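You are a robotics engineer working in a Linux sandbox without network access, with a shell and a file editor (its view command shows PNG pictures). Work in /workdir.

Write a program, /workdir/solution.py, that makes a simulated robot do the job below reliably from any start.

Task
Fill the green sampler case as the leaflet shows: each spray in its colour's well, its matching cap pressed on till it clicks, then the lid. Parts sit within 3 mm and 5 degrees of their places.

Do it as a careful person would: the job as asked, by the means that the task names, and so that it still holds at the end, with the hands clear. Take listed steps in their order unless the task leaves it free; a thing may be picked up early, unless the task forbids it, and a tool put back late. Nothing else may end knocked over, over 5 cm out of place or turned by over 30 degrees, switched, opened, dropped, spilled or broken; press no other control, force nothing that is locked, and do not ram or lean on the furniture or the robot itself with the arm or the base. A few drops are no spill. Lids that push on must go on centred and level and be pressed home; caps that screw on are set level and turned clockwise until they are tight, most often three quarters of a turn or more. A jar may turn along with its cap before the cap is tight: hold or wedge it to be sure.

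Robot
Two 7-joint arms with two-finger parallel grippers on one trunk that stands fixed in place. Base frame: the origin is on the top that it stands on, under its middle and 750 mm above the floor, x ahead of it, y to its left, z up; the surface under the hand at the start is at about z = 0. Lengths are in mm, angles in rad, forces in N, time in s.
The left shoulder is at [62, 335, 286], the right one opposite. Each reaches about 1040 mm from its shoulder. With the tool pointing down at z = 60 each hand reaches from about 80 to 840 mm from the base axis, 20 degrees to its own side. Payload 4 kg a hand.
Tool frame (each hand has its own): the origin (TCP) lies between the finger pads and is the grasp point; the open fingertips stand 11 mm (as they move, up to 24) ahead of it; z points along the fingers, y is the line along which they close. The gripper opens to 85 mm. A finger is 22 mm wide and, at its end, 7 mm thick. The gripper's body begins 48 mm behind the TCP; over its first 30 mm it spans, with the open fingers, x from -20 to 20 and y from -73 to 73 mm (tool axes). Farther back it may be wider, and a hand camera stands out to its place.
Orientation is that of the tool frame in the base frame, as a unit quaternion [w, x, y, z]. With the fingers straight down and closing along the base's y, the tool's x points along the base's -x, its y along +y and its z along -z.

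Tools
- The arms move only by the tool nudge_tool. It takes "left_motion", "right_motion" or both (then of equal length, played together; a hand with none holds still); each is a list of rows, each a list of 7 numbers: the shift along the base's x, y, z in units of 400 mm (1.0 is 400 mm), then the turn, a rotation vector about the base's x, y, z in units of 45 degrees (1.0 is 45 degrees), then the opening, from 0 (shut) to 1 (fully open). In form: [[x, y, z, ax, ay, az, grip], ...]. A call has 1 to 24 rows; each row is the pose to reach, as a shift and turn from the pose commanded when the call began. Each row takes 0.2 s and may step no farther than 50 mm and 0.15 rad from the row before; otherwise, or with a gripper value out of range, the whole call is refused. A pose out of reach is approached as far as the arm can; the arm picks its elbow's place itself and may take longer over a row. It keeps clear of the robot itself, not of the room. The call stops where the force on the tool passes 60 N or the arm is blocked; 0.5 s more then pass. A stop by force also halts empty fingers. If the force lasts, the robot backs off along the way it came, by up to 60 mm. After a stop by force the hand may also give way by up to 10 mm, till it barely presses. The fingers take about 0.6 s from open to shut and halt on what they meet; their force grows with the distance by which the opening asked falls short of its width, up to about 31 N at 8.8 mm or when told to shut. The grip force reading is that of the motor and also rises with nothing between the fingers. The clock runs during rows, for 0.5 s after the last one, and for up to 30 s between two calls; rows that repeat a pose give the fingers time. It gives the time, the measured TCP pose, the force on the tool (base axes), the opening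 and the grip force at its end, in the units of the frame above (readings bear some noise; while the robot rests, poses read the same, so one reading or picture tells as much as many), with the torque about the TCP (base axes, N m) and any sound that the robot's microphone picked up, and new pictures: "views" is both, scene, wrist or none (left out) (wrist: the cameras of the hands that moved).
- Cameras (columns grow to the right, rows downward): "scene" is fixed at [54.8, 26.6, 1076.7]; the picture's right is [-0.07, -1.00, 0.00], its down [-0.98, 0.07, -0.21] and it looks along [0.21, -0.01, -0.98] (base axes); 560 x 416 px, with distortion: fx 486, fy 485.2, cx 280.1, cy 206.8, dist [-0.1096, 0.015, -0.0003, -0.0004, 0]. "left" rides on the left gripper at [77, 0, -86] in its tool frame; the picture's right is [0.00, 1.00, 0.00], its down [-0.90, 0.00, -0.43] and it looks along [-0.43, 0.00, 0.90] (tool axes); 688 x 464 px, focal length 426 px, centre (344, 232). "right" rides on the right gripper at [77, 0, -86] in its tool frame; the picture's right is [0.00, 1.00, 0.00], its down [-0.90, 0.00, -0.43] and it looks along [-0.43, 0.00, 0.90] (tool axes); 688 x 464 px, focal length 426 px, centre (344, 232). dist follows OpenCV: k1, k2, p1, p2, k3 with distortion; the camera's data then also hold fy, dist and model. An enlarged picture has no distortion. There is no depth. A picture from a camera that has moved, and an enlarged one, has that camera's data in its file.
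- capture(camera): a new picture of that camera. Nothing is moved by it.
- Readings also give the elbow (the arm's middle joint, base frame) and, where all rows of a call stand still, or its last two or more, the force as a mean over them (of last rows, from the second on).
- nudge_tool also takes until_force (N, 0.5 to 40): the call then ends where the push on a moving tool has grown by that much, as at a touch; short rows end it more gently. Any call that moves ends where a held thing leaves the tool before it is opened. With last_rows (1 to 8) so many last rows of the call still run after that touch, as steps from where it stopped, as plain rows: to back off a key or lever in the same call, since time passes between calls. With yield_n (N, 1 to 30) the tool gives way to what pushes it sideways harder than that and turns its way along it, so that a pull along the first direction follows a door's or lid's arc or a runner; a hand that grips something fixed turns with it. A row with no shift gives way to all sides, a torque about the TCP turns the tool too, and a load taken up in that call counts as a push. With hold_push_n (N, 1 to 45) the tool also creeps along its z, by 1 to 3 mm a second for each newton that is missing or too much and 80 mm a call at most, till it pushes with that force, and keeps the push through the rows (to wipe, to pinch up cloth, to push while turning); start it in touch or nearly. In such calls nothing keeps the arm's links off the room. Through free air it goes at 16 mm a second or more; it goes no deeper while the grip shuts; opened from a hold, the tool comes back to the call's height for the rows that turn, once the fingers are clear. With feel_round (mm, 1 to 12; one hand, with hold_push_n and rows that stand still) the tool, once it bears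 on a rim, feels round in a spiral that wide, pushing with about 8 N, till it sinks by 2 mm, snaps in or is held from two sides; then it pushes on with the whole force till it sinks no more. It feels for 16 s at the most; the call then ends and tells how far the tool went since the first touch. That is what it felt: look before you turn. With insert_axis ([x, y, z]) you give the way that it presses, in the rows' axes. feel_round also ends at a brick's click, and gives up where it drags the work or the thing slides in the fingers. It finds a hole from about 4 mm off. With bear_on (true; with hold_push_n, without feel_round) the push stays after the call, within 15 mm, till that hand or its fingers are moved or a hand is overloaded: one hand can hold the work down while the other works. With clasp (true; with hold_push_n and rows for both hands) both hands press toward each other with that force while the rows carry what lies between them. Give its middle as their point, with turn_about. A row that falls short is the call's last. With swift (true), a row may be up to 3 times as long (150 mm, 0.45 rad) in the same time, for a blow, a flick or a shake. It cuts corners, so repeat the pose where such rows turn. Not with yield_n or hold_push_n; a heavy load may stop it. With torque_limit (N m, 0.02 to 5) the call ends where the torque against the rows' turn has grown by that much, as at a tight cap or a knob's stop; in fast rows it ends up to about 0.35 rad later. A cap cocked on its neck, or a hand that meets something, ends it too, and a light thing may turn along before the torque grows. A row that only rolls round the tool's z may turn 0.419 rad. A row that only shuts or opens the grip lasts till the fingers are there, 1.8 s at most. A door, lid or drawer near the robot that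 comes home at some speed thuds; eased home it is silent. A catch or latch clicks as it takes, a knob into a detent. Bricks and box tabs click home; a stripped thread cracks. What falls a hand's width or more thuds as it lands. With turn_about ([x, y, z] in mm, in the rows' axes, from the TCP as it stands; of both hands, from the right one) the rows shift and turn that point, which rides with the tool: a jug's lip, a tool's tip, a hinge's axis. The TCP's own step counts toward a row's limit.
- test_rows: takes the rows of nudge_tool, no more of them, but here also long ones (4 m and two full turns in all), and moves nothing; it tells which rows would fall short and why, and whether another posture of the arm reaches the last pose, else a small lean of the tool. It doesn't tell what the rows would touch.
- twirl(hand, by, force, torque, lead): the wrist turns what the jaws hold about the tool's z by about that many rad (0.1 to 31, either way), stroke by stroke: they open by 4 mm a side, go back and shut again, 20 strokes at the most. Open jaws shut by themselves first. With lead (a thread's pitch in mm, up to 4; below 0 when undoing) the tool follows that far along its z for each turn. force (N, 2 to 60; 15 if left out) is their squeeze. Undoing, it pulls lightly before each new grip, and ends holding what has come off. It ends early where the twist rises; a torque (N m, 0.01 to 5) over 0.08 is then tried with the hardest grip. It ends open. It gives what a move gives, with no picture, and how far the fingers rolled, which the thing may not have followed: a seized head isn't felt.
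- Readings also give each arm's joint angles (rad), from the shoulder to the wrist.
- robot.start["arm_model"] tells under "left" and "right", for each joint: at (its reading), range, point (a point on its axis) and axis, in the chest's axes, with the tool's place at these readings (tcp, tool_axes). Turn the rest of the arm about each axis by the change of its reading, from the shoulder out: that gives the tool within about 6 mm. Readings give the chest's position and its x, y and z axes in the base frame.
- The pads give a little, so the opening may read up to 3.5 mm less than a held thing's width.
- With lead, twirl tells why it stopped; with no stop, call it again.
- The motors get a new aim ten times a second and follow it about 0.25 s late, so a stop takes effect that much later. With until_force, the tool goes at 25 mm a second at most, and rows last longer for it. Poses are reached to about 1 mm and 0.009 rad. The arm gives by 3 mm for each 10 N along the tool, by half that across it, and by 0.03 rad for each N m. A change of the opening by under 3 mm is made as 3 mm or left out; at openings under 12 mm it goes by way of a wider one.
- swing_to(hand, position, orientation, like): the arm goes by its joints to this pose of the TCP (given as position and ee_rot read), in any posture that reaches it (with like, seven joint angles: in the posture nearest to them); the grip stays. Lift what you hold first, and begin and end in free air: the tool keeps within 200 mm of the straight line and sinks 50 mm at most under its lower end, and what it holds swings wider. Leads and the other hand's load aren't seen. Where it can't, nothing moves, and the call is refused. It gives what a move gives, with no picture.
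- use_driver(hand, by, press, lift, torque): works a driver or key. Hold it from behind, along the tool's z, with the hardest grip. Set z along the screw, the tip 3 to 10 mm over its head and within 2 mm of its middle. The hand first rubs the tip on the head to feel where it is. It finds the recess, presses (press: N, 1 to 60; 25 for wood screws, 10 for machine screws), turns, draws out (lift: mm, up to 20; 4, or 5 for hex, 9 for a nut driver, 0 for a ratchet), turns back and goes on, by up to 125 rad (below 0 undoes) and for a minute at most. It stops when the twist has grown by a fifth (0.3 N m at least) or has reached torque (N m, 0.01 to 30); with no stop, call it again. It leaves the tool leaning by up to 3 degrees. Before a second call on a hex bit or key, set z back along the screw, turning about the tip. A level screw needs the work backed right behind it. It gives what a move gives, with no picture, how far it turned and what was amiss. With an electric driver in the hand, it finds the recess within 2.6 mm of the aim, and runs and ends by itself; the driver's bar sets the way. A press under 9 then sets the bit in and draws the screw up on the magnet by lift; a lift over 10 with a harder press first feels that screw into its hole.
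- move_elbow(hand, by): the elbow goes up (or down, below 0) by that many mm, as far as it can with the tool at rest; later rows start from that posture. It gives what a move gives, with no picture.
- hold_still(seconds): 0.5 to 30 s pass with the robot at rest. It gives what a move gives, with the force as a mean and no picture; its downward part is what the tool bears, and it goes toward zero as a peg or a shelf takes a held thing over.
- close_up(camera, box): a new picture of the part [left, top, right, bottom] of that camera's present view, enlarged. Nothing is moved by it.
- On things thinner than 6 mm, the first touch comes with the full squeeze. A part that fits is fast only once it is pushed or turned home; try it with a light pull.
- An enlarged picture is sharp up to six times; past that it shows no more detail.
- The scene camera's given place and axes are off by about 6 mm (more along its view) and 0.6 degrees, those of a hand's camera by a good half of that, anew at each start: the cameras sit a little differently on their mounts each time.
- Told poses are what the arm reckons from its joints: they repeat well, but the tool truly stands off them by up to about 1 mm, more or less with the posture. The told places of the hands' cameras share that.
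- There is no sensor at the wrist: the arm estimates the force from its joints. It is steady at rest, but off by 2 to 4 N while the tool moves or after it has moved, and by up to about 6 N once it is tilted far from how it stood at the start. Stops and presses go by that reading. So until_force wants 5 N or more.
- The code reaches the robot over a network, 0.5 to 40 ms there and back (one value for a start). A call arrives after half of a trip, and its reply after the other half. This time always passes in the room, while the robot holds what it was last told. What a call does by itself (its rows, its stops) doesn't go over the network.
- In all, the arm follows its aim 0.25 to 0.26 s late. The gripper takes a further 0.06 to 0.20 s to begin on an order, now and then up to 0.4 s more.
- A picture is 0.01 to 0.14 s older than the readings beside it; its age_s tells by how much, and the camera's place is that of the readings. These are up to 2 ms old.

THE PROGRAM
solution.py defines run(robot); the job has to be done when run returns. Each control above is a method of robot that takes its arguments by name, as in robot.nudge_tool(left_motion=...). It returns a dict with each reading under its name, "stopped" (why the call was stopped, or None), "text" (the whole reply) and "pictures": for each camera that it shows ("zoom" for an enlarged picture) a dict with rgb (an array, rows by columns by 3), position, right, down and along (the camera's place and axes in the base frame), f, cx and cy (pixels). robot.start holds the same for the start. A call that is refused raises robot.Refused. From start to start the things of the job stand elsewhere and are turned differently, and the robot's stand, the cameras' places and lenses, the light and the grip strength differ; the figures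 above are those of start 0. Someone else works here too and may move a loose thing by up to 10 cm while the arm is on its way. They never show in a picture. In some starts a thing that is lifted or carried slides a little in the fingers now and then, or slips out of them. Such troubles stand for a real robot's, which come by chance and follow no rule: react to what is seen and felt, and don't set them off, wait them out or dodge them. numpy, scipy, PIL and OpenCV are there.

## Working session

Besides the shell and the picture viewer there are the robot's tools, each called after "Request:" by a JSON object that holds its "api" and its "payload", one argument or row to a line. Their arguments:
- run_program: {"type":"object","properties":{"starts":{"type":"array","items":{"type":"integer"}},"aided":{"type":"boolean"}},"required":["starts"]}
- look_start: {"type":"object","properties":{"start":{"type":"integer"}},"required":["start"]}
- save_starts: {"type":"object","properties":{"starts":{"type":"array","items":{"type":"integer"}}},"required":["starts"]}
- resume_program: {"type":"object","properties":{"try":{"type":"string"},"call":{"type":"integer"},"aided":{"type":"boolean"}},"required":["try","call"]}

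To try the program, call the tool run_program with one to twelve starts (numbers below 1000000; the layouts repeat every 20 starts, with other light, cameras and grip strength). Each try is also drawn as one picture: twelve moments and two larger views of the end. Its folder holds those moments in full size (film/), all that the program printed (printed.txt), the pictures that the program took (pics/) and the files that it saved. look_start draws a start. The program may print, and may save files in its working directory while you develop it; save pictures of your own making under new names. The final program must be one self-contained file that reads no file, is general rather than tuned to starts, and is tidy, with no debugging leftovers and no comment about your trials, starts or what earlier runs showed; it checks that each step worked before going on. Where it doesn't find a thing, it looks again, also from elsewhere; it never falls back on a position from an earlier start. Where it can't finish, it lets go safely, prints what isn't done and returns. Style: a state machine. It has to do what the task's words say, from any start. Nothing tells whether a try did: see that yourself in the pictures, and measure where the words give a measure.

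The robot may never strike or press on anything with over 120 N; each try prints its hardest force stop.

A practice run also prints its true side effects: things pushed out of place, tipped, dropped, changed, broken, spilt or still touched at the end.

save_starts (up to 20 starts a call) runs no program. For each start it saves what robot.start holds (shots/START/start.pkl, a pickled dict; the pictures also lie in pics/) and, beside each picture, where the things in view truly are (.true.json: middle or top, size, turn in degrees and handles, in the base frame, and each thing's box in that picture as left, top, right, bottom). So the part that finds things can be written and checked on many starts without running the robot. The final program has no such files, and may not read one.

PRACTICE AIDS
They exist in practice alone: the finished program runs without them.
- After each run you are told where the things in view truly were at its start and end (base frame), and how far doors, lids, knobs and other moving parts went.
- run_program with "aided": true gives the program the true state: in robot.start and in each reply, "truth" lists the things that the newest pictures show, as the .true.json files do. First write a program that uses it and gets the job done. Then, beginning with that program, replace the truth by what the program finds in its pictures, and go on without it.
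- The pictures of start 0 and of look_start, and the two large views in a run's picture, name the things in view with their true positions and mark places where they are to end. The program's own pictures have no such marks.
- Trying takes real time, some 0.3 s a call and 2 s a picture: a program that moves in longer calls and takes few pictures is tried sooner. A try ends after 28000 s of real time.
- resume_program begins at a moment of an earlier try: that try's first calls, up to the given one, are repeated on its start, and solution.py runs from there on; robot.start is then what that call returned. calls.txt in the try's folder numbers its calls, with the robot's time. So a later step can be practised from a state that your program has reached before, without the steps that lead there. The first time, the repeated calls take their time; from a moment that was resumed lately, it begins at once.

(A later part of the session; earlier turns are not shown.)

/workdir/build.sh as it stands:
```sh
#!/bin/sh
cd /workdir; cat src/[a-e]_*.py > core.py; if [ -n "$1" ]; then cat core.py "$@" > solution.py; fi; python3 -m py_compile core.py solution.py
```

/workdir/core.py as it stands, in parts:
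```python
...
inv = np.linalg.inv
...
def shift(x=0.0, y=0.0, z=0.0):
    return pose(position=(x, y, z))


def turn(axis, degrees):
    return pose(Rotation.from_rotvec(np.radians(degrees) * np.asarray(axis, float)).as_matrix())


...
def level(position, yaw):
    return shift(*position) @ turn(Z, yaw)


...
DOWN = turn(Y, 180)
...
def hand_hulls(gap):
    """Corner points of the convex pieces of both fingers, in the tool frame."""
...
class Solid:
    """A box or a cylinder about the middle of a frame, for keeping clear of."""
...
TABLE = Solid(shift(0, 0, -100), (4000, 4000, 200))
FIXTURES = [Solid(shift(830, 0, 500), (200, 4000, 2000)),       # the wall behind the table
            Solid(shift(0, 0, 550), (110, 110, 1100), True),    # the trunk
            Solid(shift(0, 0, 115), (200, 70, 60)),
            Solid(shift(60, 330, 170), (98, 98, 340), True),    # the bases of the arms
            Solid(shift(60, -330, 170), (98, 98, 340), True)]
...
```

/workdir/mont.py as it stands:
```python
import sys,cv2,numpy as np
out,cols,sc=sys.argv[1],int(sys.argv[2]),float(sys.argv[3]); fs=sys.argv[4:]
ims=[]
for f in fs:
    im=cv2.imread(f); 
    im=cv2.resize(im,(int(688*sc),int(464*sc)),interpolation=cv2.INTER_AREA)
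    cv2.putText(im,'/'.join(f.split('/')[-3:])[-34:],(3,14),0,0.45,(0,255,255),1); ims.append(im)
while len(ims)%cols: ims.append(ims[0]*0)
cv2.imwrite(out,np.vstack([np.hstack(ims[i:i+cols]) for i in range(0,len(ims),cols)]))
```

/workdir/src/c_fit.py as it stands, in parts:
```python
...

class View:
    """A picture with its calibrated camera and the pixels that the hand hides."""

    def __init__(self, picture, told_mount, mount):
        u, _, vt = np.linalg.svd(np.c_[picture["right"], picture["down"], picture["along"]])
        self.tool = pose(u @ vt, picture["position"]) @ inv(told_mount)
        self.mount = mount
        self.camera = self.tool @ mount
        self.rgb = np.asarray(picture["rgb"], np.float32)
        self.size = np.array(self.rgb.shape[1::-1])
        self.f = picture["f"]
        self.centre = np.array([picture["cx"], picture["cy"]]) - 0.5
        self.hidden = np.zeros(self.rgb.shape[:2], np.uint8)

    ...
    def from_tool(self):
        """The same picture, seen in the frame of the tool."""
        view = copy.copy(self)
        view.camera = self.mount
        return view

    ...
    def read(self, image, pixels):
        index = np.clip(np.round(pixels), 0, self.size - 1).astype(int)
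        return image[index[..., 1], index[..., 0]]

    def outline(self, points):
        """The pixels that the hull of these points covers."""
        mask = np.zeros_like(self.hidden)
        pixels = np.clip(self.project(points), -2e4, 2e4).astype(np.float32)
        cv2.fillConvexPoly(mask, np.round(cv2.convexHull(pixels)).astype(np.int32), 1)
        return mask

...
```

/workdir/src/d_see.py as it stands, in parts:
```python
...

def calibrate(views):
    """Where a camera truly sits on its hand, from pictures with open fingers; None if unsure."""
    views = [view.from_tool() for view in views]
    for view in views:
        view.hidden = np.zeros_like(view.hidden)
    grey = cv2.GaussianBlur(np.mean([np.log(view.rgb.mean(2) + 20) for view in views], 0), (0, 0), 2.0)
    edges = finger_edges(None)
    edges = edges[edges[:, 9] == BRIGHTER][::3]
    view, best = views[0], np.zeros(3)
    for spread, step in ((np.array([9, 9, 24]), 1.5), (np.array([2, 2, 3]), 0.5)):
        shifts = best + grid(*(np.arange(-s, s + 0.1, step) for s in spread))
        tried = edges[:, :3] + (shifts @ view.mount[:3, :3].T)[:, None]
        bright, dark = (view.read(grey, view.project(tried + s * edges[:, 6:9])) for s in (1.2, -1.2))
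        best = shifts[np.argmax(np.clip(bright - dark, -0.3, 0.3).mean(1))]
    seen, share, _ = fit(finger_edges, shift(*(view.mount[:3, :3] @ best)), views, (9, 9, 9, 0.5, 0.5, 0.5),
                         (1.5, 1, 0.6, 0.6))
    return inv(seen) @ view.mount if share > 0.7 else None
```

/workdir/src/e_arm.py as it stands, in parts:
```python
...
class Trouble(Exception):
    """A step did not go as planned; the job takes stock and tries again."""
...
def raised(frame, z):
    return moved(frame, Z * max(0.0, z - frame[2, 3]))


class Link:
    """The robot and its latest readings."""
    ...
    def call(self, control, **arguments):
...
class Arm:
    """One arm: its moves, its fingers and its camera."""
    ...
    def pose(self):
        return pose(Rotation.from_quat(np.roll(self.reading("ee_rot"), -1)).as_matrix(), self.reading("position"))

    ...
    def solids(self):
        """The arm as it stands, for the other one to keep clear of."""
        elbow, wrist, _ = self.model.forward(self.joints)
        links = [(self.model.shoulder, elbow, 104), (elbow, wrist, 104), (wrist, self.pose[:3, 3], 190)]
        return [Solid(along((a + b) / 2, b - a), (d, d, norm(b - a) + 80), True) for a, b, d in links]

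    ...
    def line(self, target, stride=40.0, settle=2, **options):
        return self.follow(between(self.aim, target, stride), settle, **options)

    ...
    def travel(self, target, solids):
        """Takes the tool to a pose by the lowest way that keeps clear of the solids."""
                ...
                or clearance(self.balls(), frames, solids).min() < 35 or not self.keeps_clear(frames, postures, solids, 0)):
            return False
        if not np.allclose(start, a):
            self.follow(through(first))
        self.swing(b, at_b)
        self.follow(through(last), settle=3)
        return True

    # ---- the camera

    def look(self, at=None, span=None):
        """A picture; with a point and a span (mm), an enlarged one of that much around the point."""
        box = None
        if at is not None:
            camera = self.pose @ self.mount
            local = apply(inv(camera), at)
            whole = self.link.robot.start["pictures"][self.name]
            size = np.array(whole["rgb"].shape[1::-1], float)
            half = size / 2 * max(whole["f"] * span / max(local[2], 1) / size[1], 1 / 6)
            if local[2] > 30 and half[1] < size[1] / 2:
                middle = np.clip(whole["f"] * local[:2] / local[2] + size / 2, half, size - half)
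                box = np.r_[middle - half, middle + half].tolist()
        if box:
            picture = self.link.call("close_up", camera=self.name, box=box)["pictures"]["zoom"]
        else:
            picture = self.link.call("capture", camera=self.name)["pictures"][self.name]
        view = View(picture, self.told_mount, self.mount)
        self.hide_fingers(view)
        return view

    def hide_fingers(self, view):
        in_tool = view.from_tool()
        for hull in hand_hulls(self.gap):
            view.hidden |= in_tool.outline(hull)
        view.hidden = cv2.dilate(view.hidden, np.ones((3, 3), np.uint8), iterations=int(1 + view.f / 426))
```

View /workdir/my/m2.png

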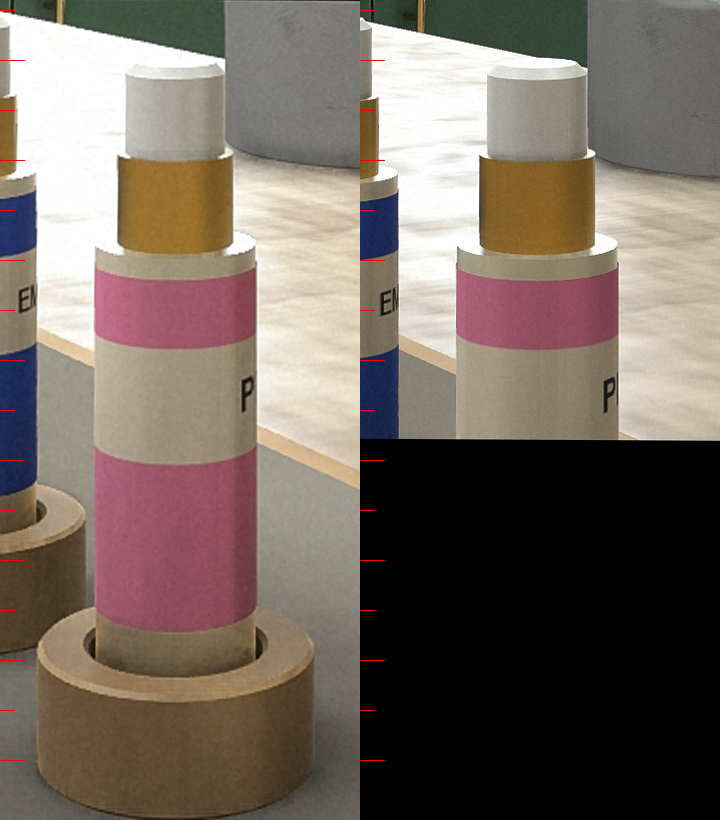

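View /workdir/my/m3.png

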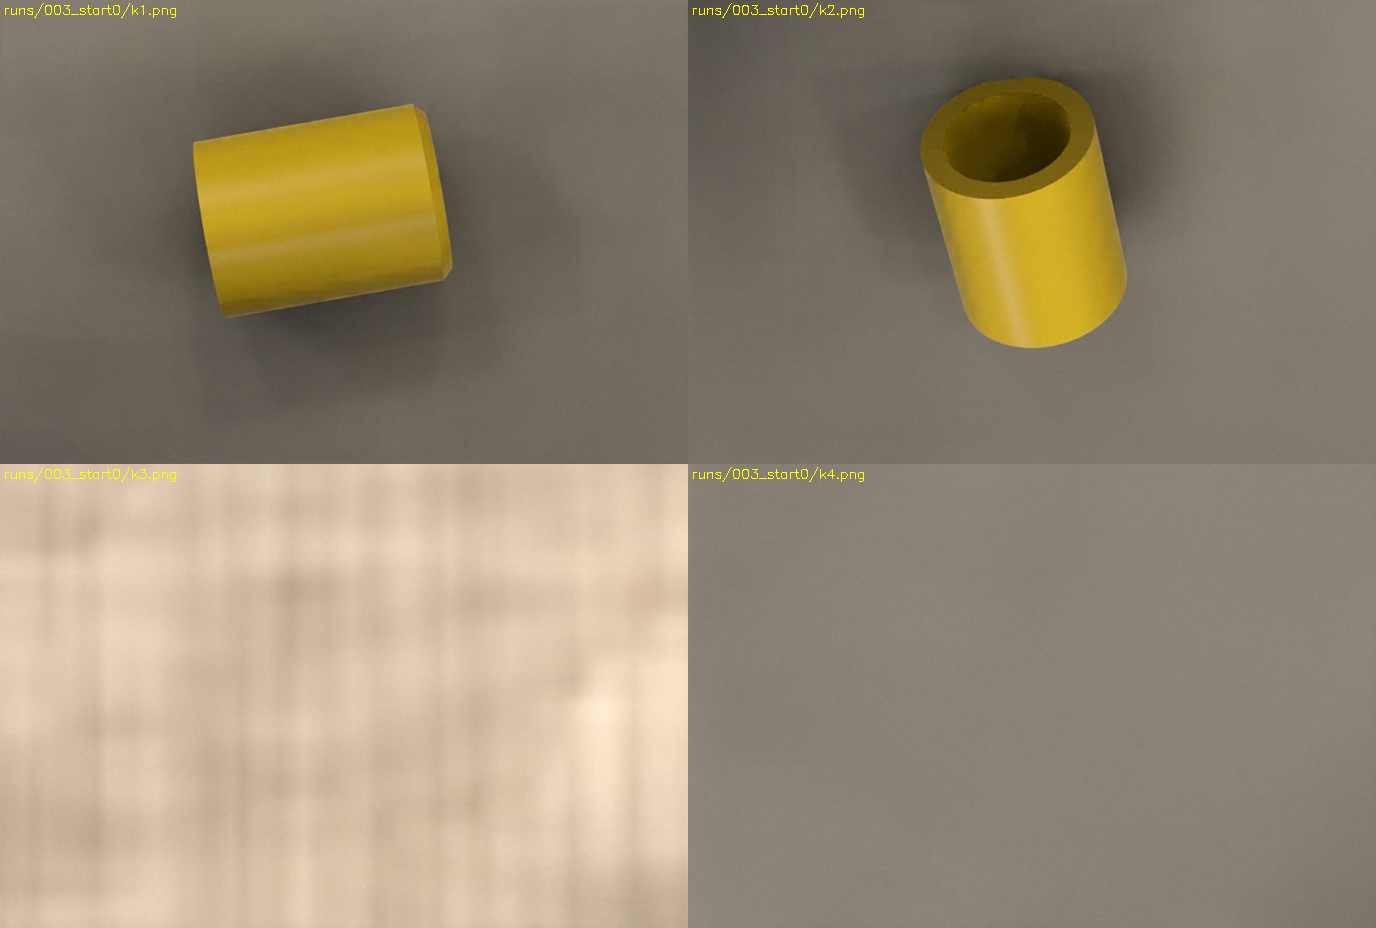

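```bash
cd /workdir && ls runs/005_start0 | head -40; python3 mont.py my/m.png 4 0.58 runs/005_start{0,1,5,8}/{left,right}{0,1}.png
```

```text
calls.txt
film
film.png
g1.pkl
g1.png
g2.pkl
g2.png
g2r.pkl
g2r.png
g3.pkl
g3.png
g4.pkl
g4.png
g5.pkl
g5.png
g5r.pkl
g5r.png
left0.pkl
left0.png
left1.pkl
left1.png
left2.pkl
left2.png
left3.pkl
left3.png
left4.pkl
left4.png
pics
printed.txt
right0.pkl
right0.png
right1.pkl
right1.png
right2.pkl
right2.png
right3.pkl
right3.png
right4.pkl
right4.png
solution.py
```

View /workdir/my/m.png

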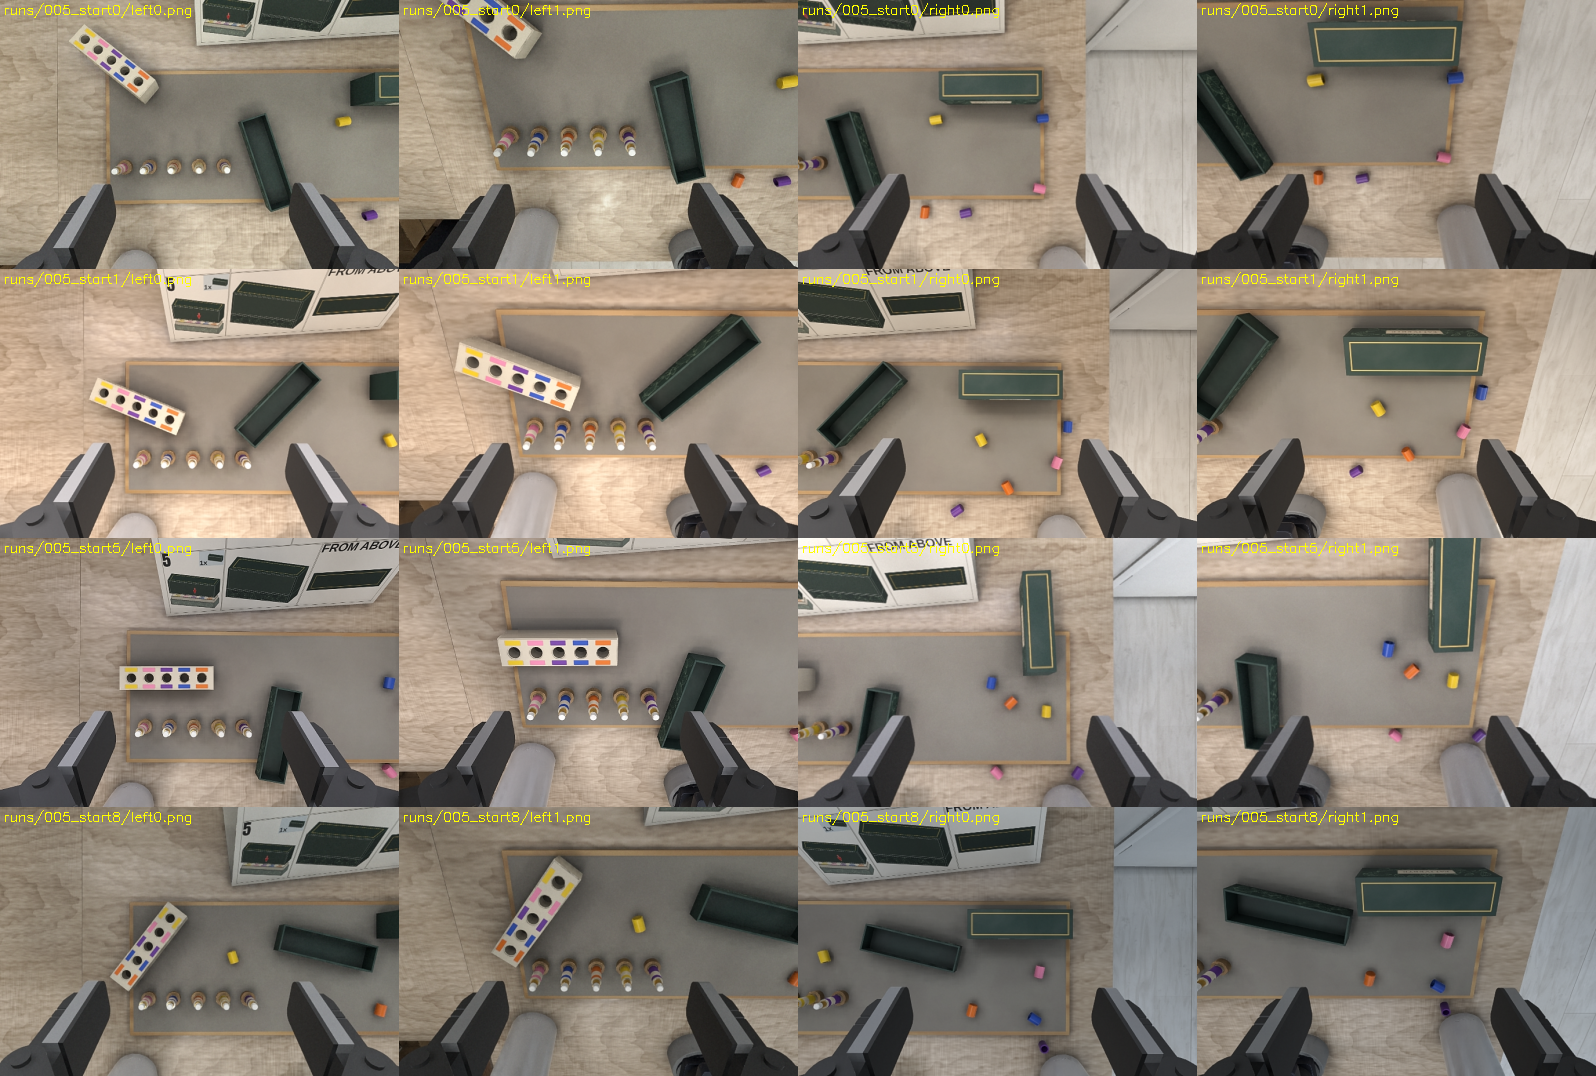

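```bash
cd /workdir && python3 - <<'E'
import re
s=open('src/e_arm.py').read()
s=s.replace('''    # ---- the camera

''','''    # ---- the camera

    def calibrate(self, shots):
        """Learns the camera's place from (picture, tool pose) pairs taken with open fingers."""
        told = np.array([inv(tool) @ told_camera(picture) for picture, tool in shots])
        self.told_mount = pose(Rotation.from_matrix(told[:, :3, :3]).mean().as_matrix(), told[:, :3, 3].mean(0))
        mount = camera_mount([View(picture, self.told_mount, self.told_mount) for picture, _ in shots])
        if mount is None:
            raise Trouble(f"the {self.name} camera could not be calibrated")
        self.mount = mount

    def snap(self):
        return self.link.call("capture", camera=self.name)["pictures"][self.name]

    def view(self, picture):
        view = View(picture, self.told_mount, self.mount)
        in_tool = view.from_tool()
        for hull in hand_hulls(self.gap):
            view.hidden |= in_tool.outline(hull)
        view.hidden = cv2.dilate(view.hidden, np.ones((3, 3), np.uint8), iterations=int(1 + view.f / 426))
        return view

''')
i=s.index("        if box:\n")
s=s[:i]+'''        return self.view(self.link.call("close_up", camera=self.name, box=box)["pictures"]["zoom"] if box else self.snap())
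'''
open('src/e_arm.py','w').write(s)
s=open('src/d_see.py').read().replace('def calibrate(views)','def camera_mount(views)'); open('src/d_see.py','w').write(s)
s=open('src/c_fit.py').read()
s=s.replace('''        u, _, vt = np.linalg.svd(np.c_[picture["right"], picture["down"], picture["along"]])
        self.tool = pose(u @ vt, picture["position"]) @ inv(told_mount)
''','''        self.tool = told_camera(picture) @ inv(told_mount)
''').replace('''class View:''','''def told_camera(picture):
    u, _, vt = np.linalg.svd(np.c_[picture["right"], picture["down"], picture["along"]])
    return pose(u @ vt, picture["position"])


class View:''')
open('src/c_fit.py','w').write(s)
E
cat > x_survey.py <<'E'

import pickle
def run(robot):
    np.set_printoptions(precision=2,suppress=True,linewidth=150)
    link=Link(robot); A={h:Arm(link,h) for h in ('left','right')}
    world=[TABLE]+FIXTURES+[Solid(shift(400,0,50),(700,1000,100)),Solid(shift(620,0,135),(340,700,270))]
    def sol(a): return world+[s for b in A.values() if b is not a for s in b.solids()]
    shots={h:[(robot.start['pictures'][h],A[h].pose)] for h in A}
    print('start',[a.pose[:3,3] for a in A.values()],[a.joints for a in A.values()])
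    order=sorted(A.values(),key=lambda a:a.side*a.pose[1,3])
    for a in order: a.line(raised(a.aim,350),settle=0)
    for k,(x,y,z,yaw,pitch) in enumerate([(300,210,390,0,25),(380,210,310,0,0),(330,210,310,55,-8)]):
        for a in order:
            t0=link.readings['time']
            a.travel(level((x,y*a.side,z),180+yaw*a.side)@turn(Y,pitch)@DOWN,sol(a))
            shots[a.name].append((a.snap(),a.pose)); print(a.name,k,round(link.readings['time']-t0,1),a.joints)
    for a in order:
        a.calibrate(shots[a.name]); print(a.told_mount[:3,3],a.mount[:3,3])
        for k,(p,_) in enumerate(shots[a.name]):
            v=a.view(p); pickle.dump(dict(vars(v),rgb=v.rgb.astype(np.uint8)),open(f'{a.name}{k}.pkl','wb'))
E
./build.sh x_survey.py
```

```text
(no output)
```

Request:
{"api": "run_program", "payload": {
  "starts": [0,1,2,3]
}}

```text
start 0: the program ran to its end; ended at 38 s after 17 calls; force stops 0; side effects: none; picture: runs/009_start0/film.png
truly, at the start (base frame, mm): sampler case middle [284.0, 73.0, 25.0], turned -162.0 degrees; foam insert middle [469.0, 359.0, 32.0], turned -129.0 degrees; sampler lid middle [417.0, -188.0, 44.0], turned -90.0 degrees; yellow sample spray middle [275.0, 202.0, 44.0], turned -90.0 degrees; pink sample spray middle [274.0, 346.0, 44.0], turned -90.0 degrees; purple sample spray middle [275.0, 154.0, 44.0], turned -90.0 degrees; blue sample spray middle [274.0, 298.0, 44.0], turned -90.0 degrees; orange sample spray middle [275.0, 250.0, 44.0], turned -90.0 degrees; yellow spray cap middle [361.0, -80.0, 18.0], turned -169.0 degrees; pink spray cap middle [226.0, -283.0, 18.0], turned 167.0 degrees; purple spray cap middle [175.0, -137.0, 8.0], turned -166.0 degrees; blue spray cap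 middle [364.0, -289.0, 18.0], turned -174.0 degrees; orange spray cap middle [177.0, -55.0, 9.0], turned 172.0 degrees; sampler leaflet middle [622.0, 0.0, 133.0], turned -87.0 degrees; sampler kit board middle [333.0, 46.0, 11.0], turned -90.0 degrees
truly, at the end (base frame, mm): sampler case middle [284.0, 73.0, 25.0], turned -162.0 degrees; foam insert middle [469.0, 359.0, 32.0], turned -129.0 degrees; sampler lid middle [417.0, -188.0, 44.0], turned -90.0 degrees; yellow sample spray middle [275.0, 202.0, 44.0], turned -90.0 degrees; pink sample spray middle [274.0, 346.0, 44.0], turned -90.0 degrees; purple sample spray middle [275.0, 154.0, 44.0], turned -90.0 degrees; blue sample spray middle [274.0, 298.0, 44.0], turned -90.0 degrees; orange sample spray middle [275.0, 250.0, 44.0], turned -90.0 degrees; yellow spray cap middle [361.0, -80.0, 18.0], turned -169.0 degrees; pink spray cap middle [226.0, -283.0, 18.0], turned 167.0 degrees; purple spray cap middle [175.0, -137.0, 8.0], turned -166.0 degrees; blue spray cap middle [364.0, -289.0, 18.0], turned -174.0 degrees; orange spray cap middle [177.0, -55.0, 9.0], turned 172.0 degrees; sampler kit board middle [333.0, 46.0, 11.0], turned -90.0 degrees; sampler leaflet middle [622.0, 0.0, 133.0], turned -87.0 degrees
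start [array([525.2, 418.5, 292.2]), array([ 440.1, -132.3,  299.8])] [array([ 0.41,  0.53,  1.02,  1.41, -0.45,  1.44, -2.55]), array([ 0.  ,  0.38, -0.68,  1.51,  0.24,  1.34,  2.44])]
right 0 12.5 [ 1.26 -0.4   0.24  1.97  0.48  1.34 -1.09]
left 0 7.8 [ 1.04 -0.38  0.12  1.97  0.41  1.3  -0.99]
right 1 6.9 [-0.53  0.22 -1.06  1.72  0.2   1.32 -0.57]
left 1 2.4 [ 0.94  0.1   0.65  1.77 -0.06  1.3  -0.27]
right 2 3.2 [-0.6   0.06 -0.91  1.83 -0.09  1.32 -1.25]
left 2 3.1 [ 0.93 -0.01  0.66  1.87 -0.13  1.33 -1.2 ]
[ 76.61  -0.03 -85.71] [ 78.22   2.92 -88.72]
[ 77.07  -0.04 -85.75] [ 79.09  -1.42 -82.72]

start 1: the program ran to its end; ended at 38 s after 17 calls; force stops 0; side effects: none; picture: runs/009_start1/film.png
truly, at the start (base frame, mm): sampler case middle [327.0, 53.0, 25.0], turned 136.0 degrees; foam insert middle [323.0, 314.0, 32.0], turned -112.0 degrees; sampler lid middle [362.0, -226.0, 44.0], turned -90.0 degrees; yellow sample spray middle [222.0, 165.0, 44.0], turned -90.0 degrees; pink sample spray middle [223.0, 309.0, 44.0], turned -90.0 degrees; purple sample spray middle [222.0, 117.0, 44.0], turned -90.0 degrees; blue sample spray middle [223.0, 261.0, 44.0], turned -90.0 degrees; orange sample spray middle [222.0, 213.0, 44.0], turned -90.0 degrees; yellow spray cap middle [259.0, -172.0, 18.0], turned -153.0 degrees; pink spray cap middle [215.0, -320.0, 18.0], turned -19.0 degrees; purple spray cap middle [117.0, -125.0, 8.0], turned -145.0 degrees; blue spray cap middle [284.0, -344.0, 8.0], turned -93.0 degrees; orange spray cap middle [166.0, -224.0, 18.0], turned -152.0 degrees; sampler leaflet middle [561.0, 56.0, 133.0], turned -86.0 degrees; sampler kit board middle [280.0, 9.0, 11.0], turned -90.0 degrees
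truly, at the end (base frame, mm): sampler case middle [327.0, 53.0, 25.0], turned 136.0 degrees; foam insert middle [323.0, 314.0, 32.0], turned -112.0 degrees; sampler lid middle [362.0, -226.0, 44.0], turned -90.0 degrees; yellow sample spray middle [222.0, 165.0, 44.0], turned -90.0 degrees; pink sample spray middle [223.0, 309.0, 44.0], turned -90.0 degrees; purple sample spray middle [222.0, 117.0, 44.0], turned -90.0 degrees; blue sample spray middle [223.0, 261.0, 44.0], turned -90.0 degrees; orange sample spray middle [222.0, 213.0, 44.0], turned -90.0 degrees; yellow spray cap middle [259.0, -172.0, 18.0], turned -153.0 degrees; pink spray cap middle [215.0, -320.0, 18.0], turned -19.0 degrees; purple spray cap middle [117.0, -125.0, 8.0], turned -145.0 degrees; blue spray cap middle [284.0, -344.0, 8.0], turned -93.0 degrees; orange spray cap middle [166.0, -224.0, 18.0], turned -152.0 degrees; sampler leaflet middle [561.0, 56.0, 133.0], turned -86.0 degrees; sampler kit board middle [280.0, 9.0, 11.0], turned -90.0 degrees
start [array([415.6, 197.3, 303.2]), array([ 430.7, -161. ,  322.6])] [array([-0.08,  0.23, -0.54,  1.65,  0.12,  1.29,  2.66]), array([-0.13,  0.33, -0.77,  1.51,  0.23,  1.39,  2.49])]
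right 0 7.8 [-0.23 -0.48 -0.51  1.95 -0.12  1.19 -0.26]
left 0 13.2 [ 1.25 -0.39  0.23  1.97  0.47  1.34 -1.09]
right 1 2.4 [-0.26  0.14 -0.7   1.73  0.09  1.3  -0.46]
left 1 6.8 [-0.53  0.21 -1.06  1.73  0.19  1.31 -0.57]
right 2 3.1 [-0.28  0.03 -0.56  1.83 -0.12  1.33 -1.22]
left 2 3.2 [-0.56  0.05 -0.87  1.83 -0.1   1.32 -1.24]
[ 76.64  -0.01 -85.45] [ 73.7    2.45 -85.95]
[ 76.79  -0.15 -85.81] [ 76.98  -0.68 -85.5 ]

start 2: the program ran to its end; ended at 28 s after 16 calls; force stops 0; side effects: none; picture: runs/009_start2/film.png
truly, at the start (base frame, mm): sampler case middle [365.0, 25.0, 25.0], turned 28.0 degrees; foam insert middle [486.0, 332.0, 30.0], turned 23.0 degrees; sampler lid middle [381.0, -199.0, 44.0], turned 95.0 degrees; yellow sample spray middle [275.0, 199.0, 44.0], turned -90.0 degrees; pink sample spray middle [275.0, 343.0, 44.0], turned -90.0 degrees; purple sample spray middle [275.0, 151.0, 44.0], turned -90.0 degrees; blue sample spray middle [275.0, 295.0, 44.0], turned -90.0 degrees; orange sample spray middle [275.0, 247.0, 44.0], turned -90.0 degrees; yellow spray cap middle [290.0, -250.0, 18.0], turned -98.0 degrees; pink spray cap middle [362.0, -72.0, 18.0], turned 134.0 degrees; purple spray cap middle [187.0, -185.0, 9.0], turned -159.0 degrees; blue spray cap middle [228.0, -136.0, 18.0], turned -94.0 degrees; orange spray cap middle [262.0, -310.0, 9.0], turned -158.0 degrees; sampler leaflet middle [606.0, 20.0, 133.0], turned -87.0 degrees; sampler kit board middle [333.0, 43.0, 11.0], turned -90.0 degrees
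truly, at the end (base frame, mm): sampler case middle [365.0, 25.0, 25.0], turned 28.0 degrees; foam insert middle [486.0, 332.0, 30.0], turned 23.0 degrees; sampler lid middle [381.0, -199.0, 44.0], turned 95.0 degrees; yellow sample spray middle [275.0, 199.0, 44.0], turned -90.0 degrees; pink sample spray middle [275.0, 343.0, 44.0], turned -90.0 degrees; purple sample spray middle [275.0, 151.0, 44.0], turned -90.0 degrees; blue sample spray middle [275.0, 295.0, 44.0], turned -90.0 degrees; orange sample spray middle [275.0, 247.0, 44.0], turned -90.0 degrees; yellow spray cap middle [290.0, -250.0, 18.0], turned -98.0 degrees; pink spray cap middle [362.0, -72.0, 18.0], turned 134.0 degrees; purple spray cap middle [187.0, -185.0, 9.0], turned -159.0 degrees; blue spray cap middle [228.0, -136.0, 18.0], turned -94.0 degrees; orange spray cap middle [262.0, -310.0, 9.0], turned -158.0 degrees; sampler kit board middle [333.0, 43.0, 11.0], turned -90.0 degrees; sampler leaflet middle [606.0, 20.0, 133.0], turned -87.0 degrees
start [array([386.5, 249.6, 353.3]), array([ 447.8, -104.5,  276.9])] [array([ 2.18, -0.51,  1.35,  1.68,  0.5 ,  1.58,  2.29]), array([ 0.16,  0.41, -0.54,  1.5 ,  0.21,  1.29,  2.42])]
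right 0 7.7 [ 0.14 -0.41 -0.36  1.95  0.07  1.19 -0.51]
left 0 7.4 [ 0.62 -0.37 -0.11  1.96  0.26  1.23 -0.78]
right 1 2.4 [ 0.1   0.1  -0.28  1.75  0.03  1.29 -0.39]
left 1 2.4 [ 0.54  0.09  0.2   1.76 -0.02  1.3  -0.33]
right 2 3.2 [ 0.09  0.02 -0.2   1.84 -0.13  1.32 -1.21]
left 2 3.2 [ 0.52  0.01  0.24  1.86 -0.14  1.33 -1.2 ]
[ 76.63   0.1  -85.61] [ 78.3    2.43 -86.75]
[ 76.85  -0.11 -85.89] [ 76.    -5.96 -84.67]

start 3: the program ran to its end; ended at 40 s after 18 calls; force stops 0; side effects: none; picture: runs/009_start3/film.png
truly, at the start (base frame, mm): sampler case middle [298.0, -45.0, 25.0], turned -134.0 degrees; foam insert middle [398.0, 310.0, 32.0], turned -67.0 degrees; sampler lid middle [364.0, -235.0, 44.0], turned -90.0 degrees; yellow sample spray middle [223.0, 156.0, 44.0], turned -90.0 degrees; pink sample spray middle [223.0, 300.0, 44.0], turned -90.0 degrees; purple sample spray middle [223.0, 108.0, 44.0], turned -90.0 degrees; blue sample spray middle [223.0, 252.0, 44.0], turned -90.0 degrees; orange sample spray middle [223.0, 204.0, 44.0], turned -90.0 degrees; pink spray cap middle [428.0, -292.0, 9.0], turned -79.0 degrees; orange spray cap middle [283.0, -212.0, 18.0], turned -60.0 degrees; sampler leaflet middle [572.0, -37.0, 133.0], turned -94.0 degrees; sampler kit board middle [281.0, 0.0, 11.0], turned -90.0 degrees
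truly, at the end (base frame, mm): sampler case middle [298.0, -45.0, 25.0], turned -134.0 degrees; foam insert middle [398.0, 310.0, 32.0], turned -67.0 degrees; sampler lid middle [364.0, -235.0, 44.0], turned -90.0 degrees; yellow sample spray middle [223.0, 156.0, 44.0], turned -90.0 degrees; pink sample spray middle [223.0, 300.0, 44.0], turned -90.0 degrees; purple sample spray middle [223.0, 108.0, 44.0], turned -90.0 degrees; blue sample spray middle [223.0, 252.0, 44.0], turned -90.0 degrees; orange sample spray middle [223.0, 204.0, 44.0], turned -90.0 degrees; yellow spray cap middle [132.0, -182.0, 9.0], turned -61.0 degrees; pink spray cap middle [428.0, -292.0, 9.0], turned -79.0 degrees; purple spray cap middle [230.0, -282.0, 18.0], turned 103.0 degrees; blue spray cap middle [148.0, -364.0, 9.0], turned 62.0 degrees; orange spray cap middle [283.0, -212.0, 18.0], turned -60.0 degrees; sampler leaflet middle [572.0, -37.0, 133.0], turned -94.0 degrees; sampler kit board middle [281.0, 0.0, 11.0], turned -90.0 degrees
start [array([433.1, 154.8, 343.3]), array([ 406.7, -214. ,  357.3])] [array([ 0.05,  0.28, -0.53,  1.45,  0.14,  1.45,  2.56]), array([-0.61,  0.35, -1.29,  1.53,  0.34,  1.51,  2.46])]
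left 0 12.8 [ 1.27 -0.4   0.24  1.97  0.48  1.34 -1.09]
right 0 7.7 [-0.89 -0.72 -0.58  1.95 -0.53  1.4   0.33]
left 1 6.9 [-0.52  0.21 -1.04  1.73  0.19  1.32 -0.57]
right 1 4.8 [-0.53  0.21 -1.06  1.73  0.19  1.31 -0.57]
left 2 3.2 [-0.56  0.05 -0.86  1.83 -0.1   1.32 -1.24]
right 2 3.2 [-0.56  0.06 -0.87  1.83 -0.09  1.33 -1.25]
[ 76.68  -0.08 -85.79] [ 77.15   3.57 -82.23]
[ 76.74   0.23 -85.49] [ 76.3   -2.25 -81.26]
```

```bash
cd /workdir; sed -i 's/(300,210,390,0,25)/(350,210,390,0,25)/' x_survey.py && ./build.sh x_survey.py
```

```text
(no output)
```

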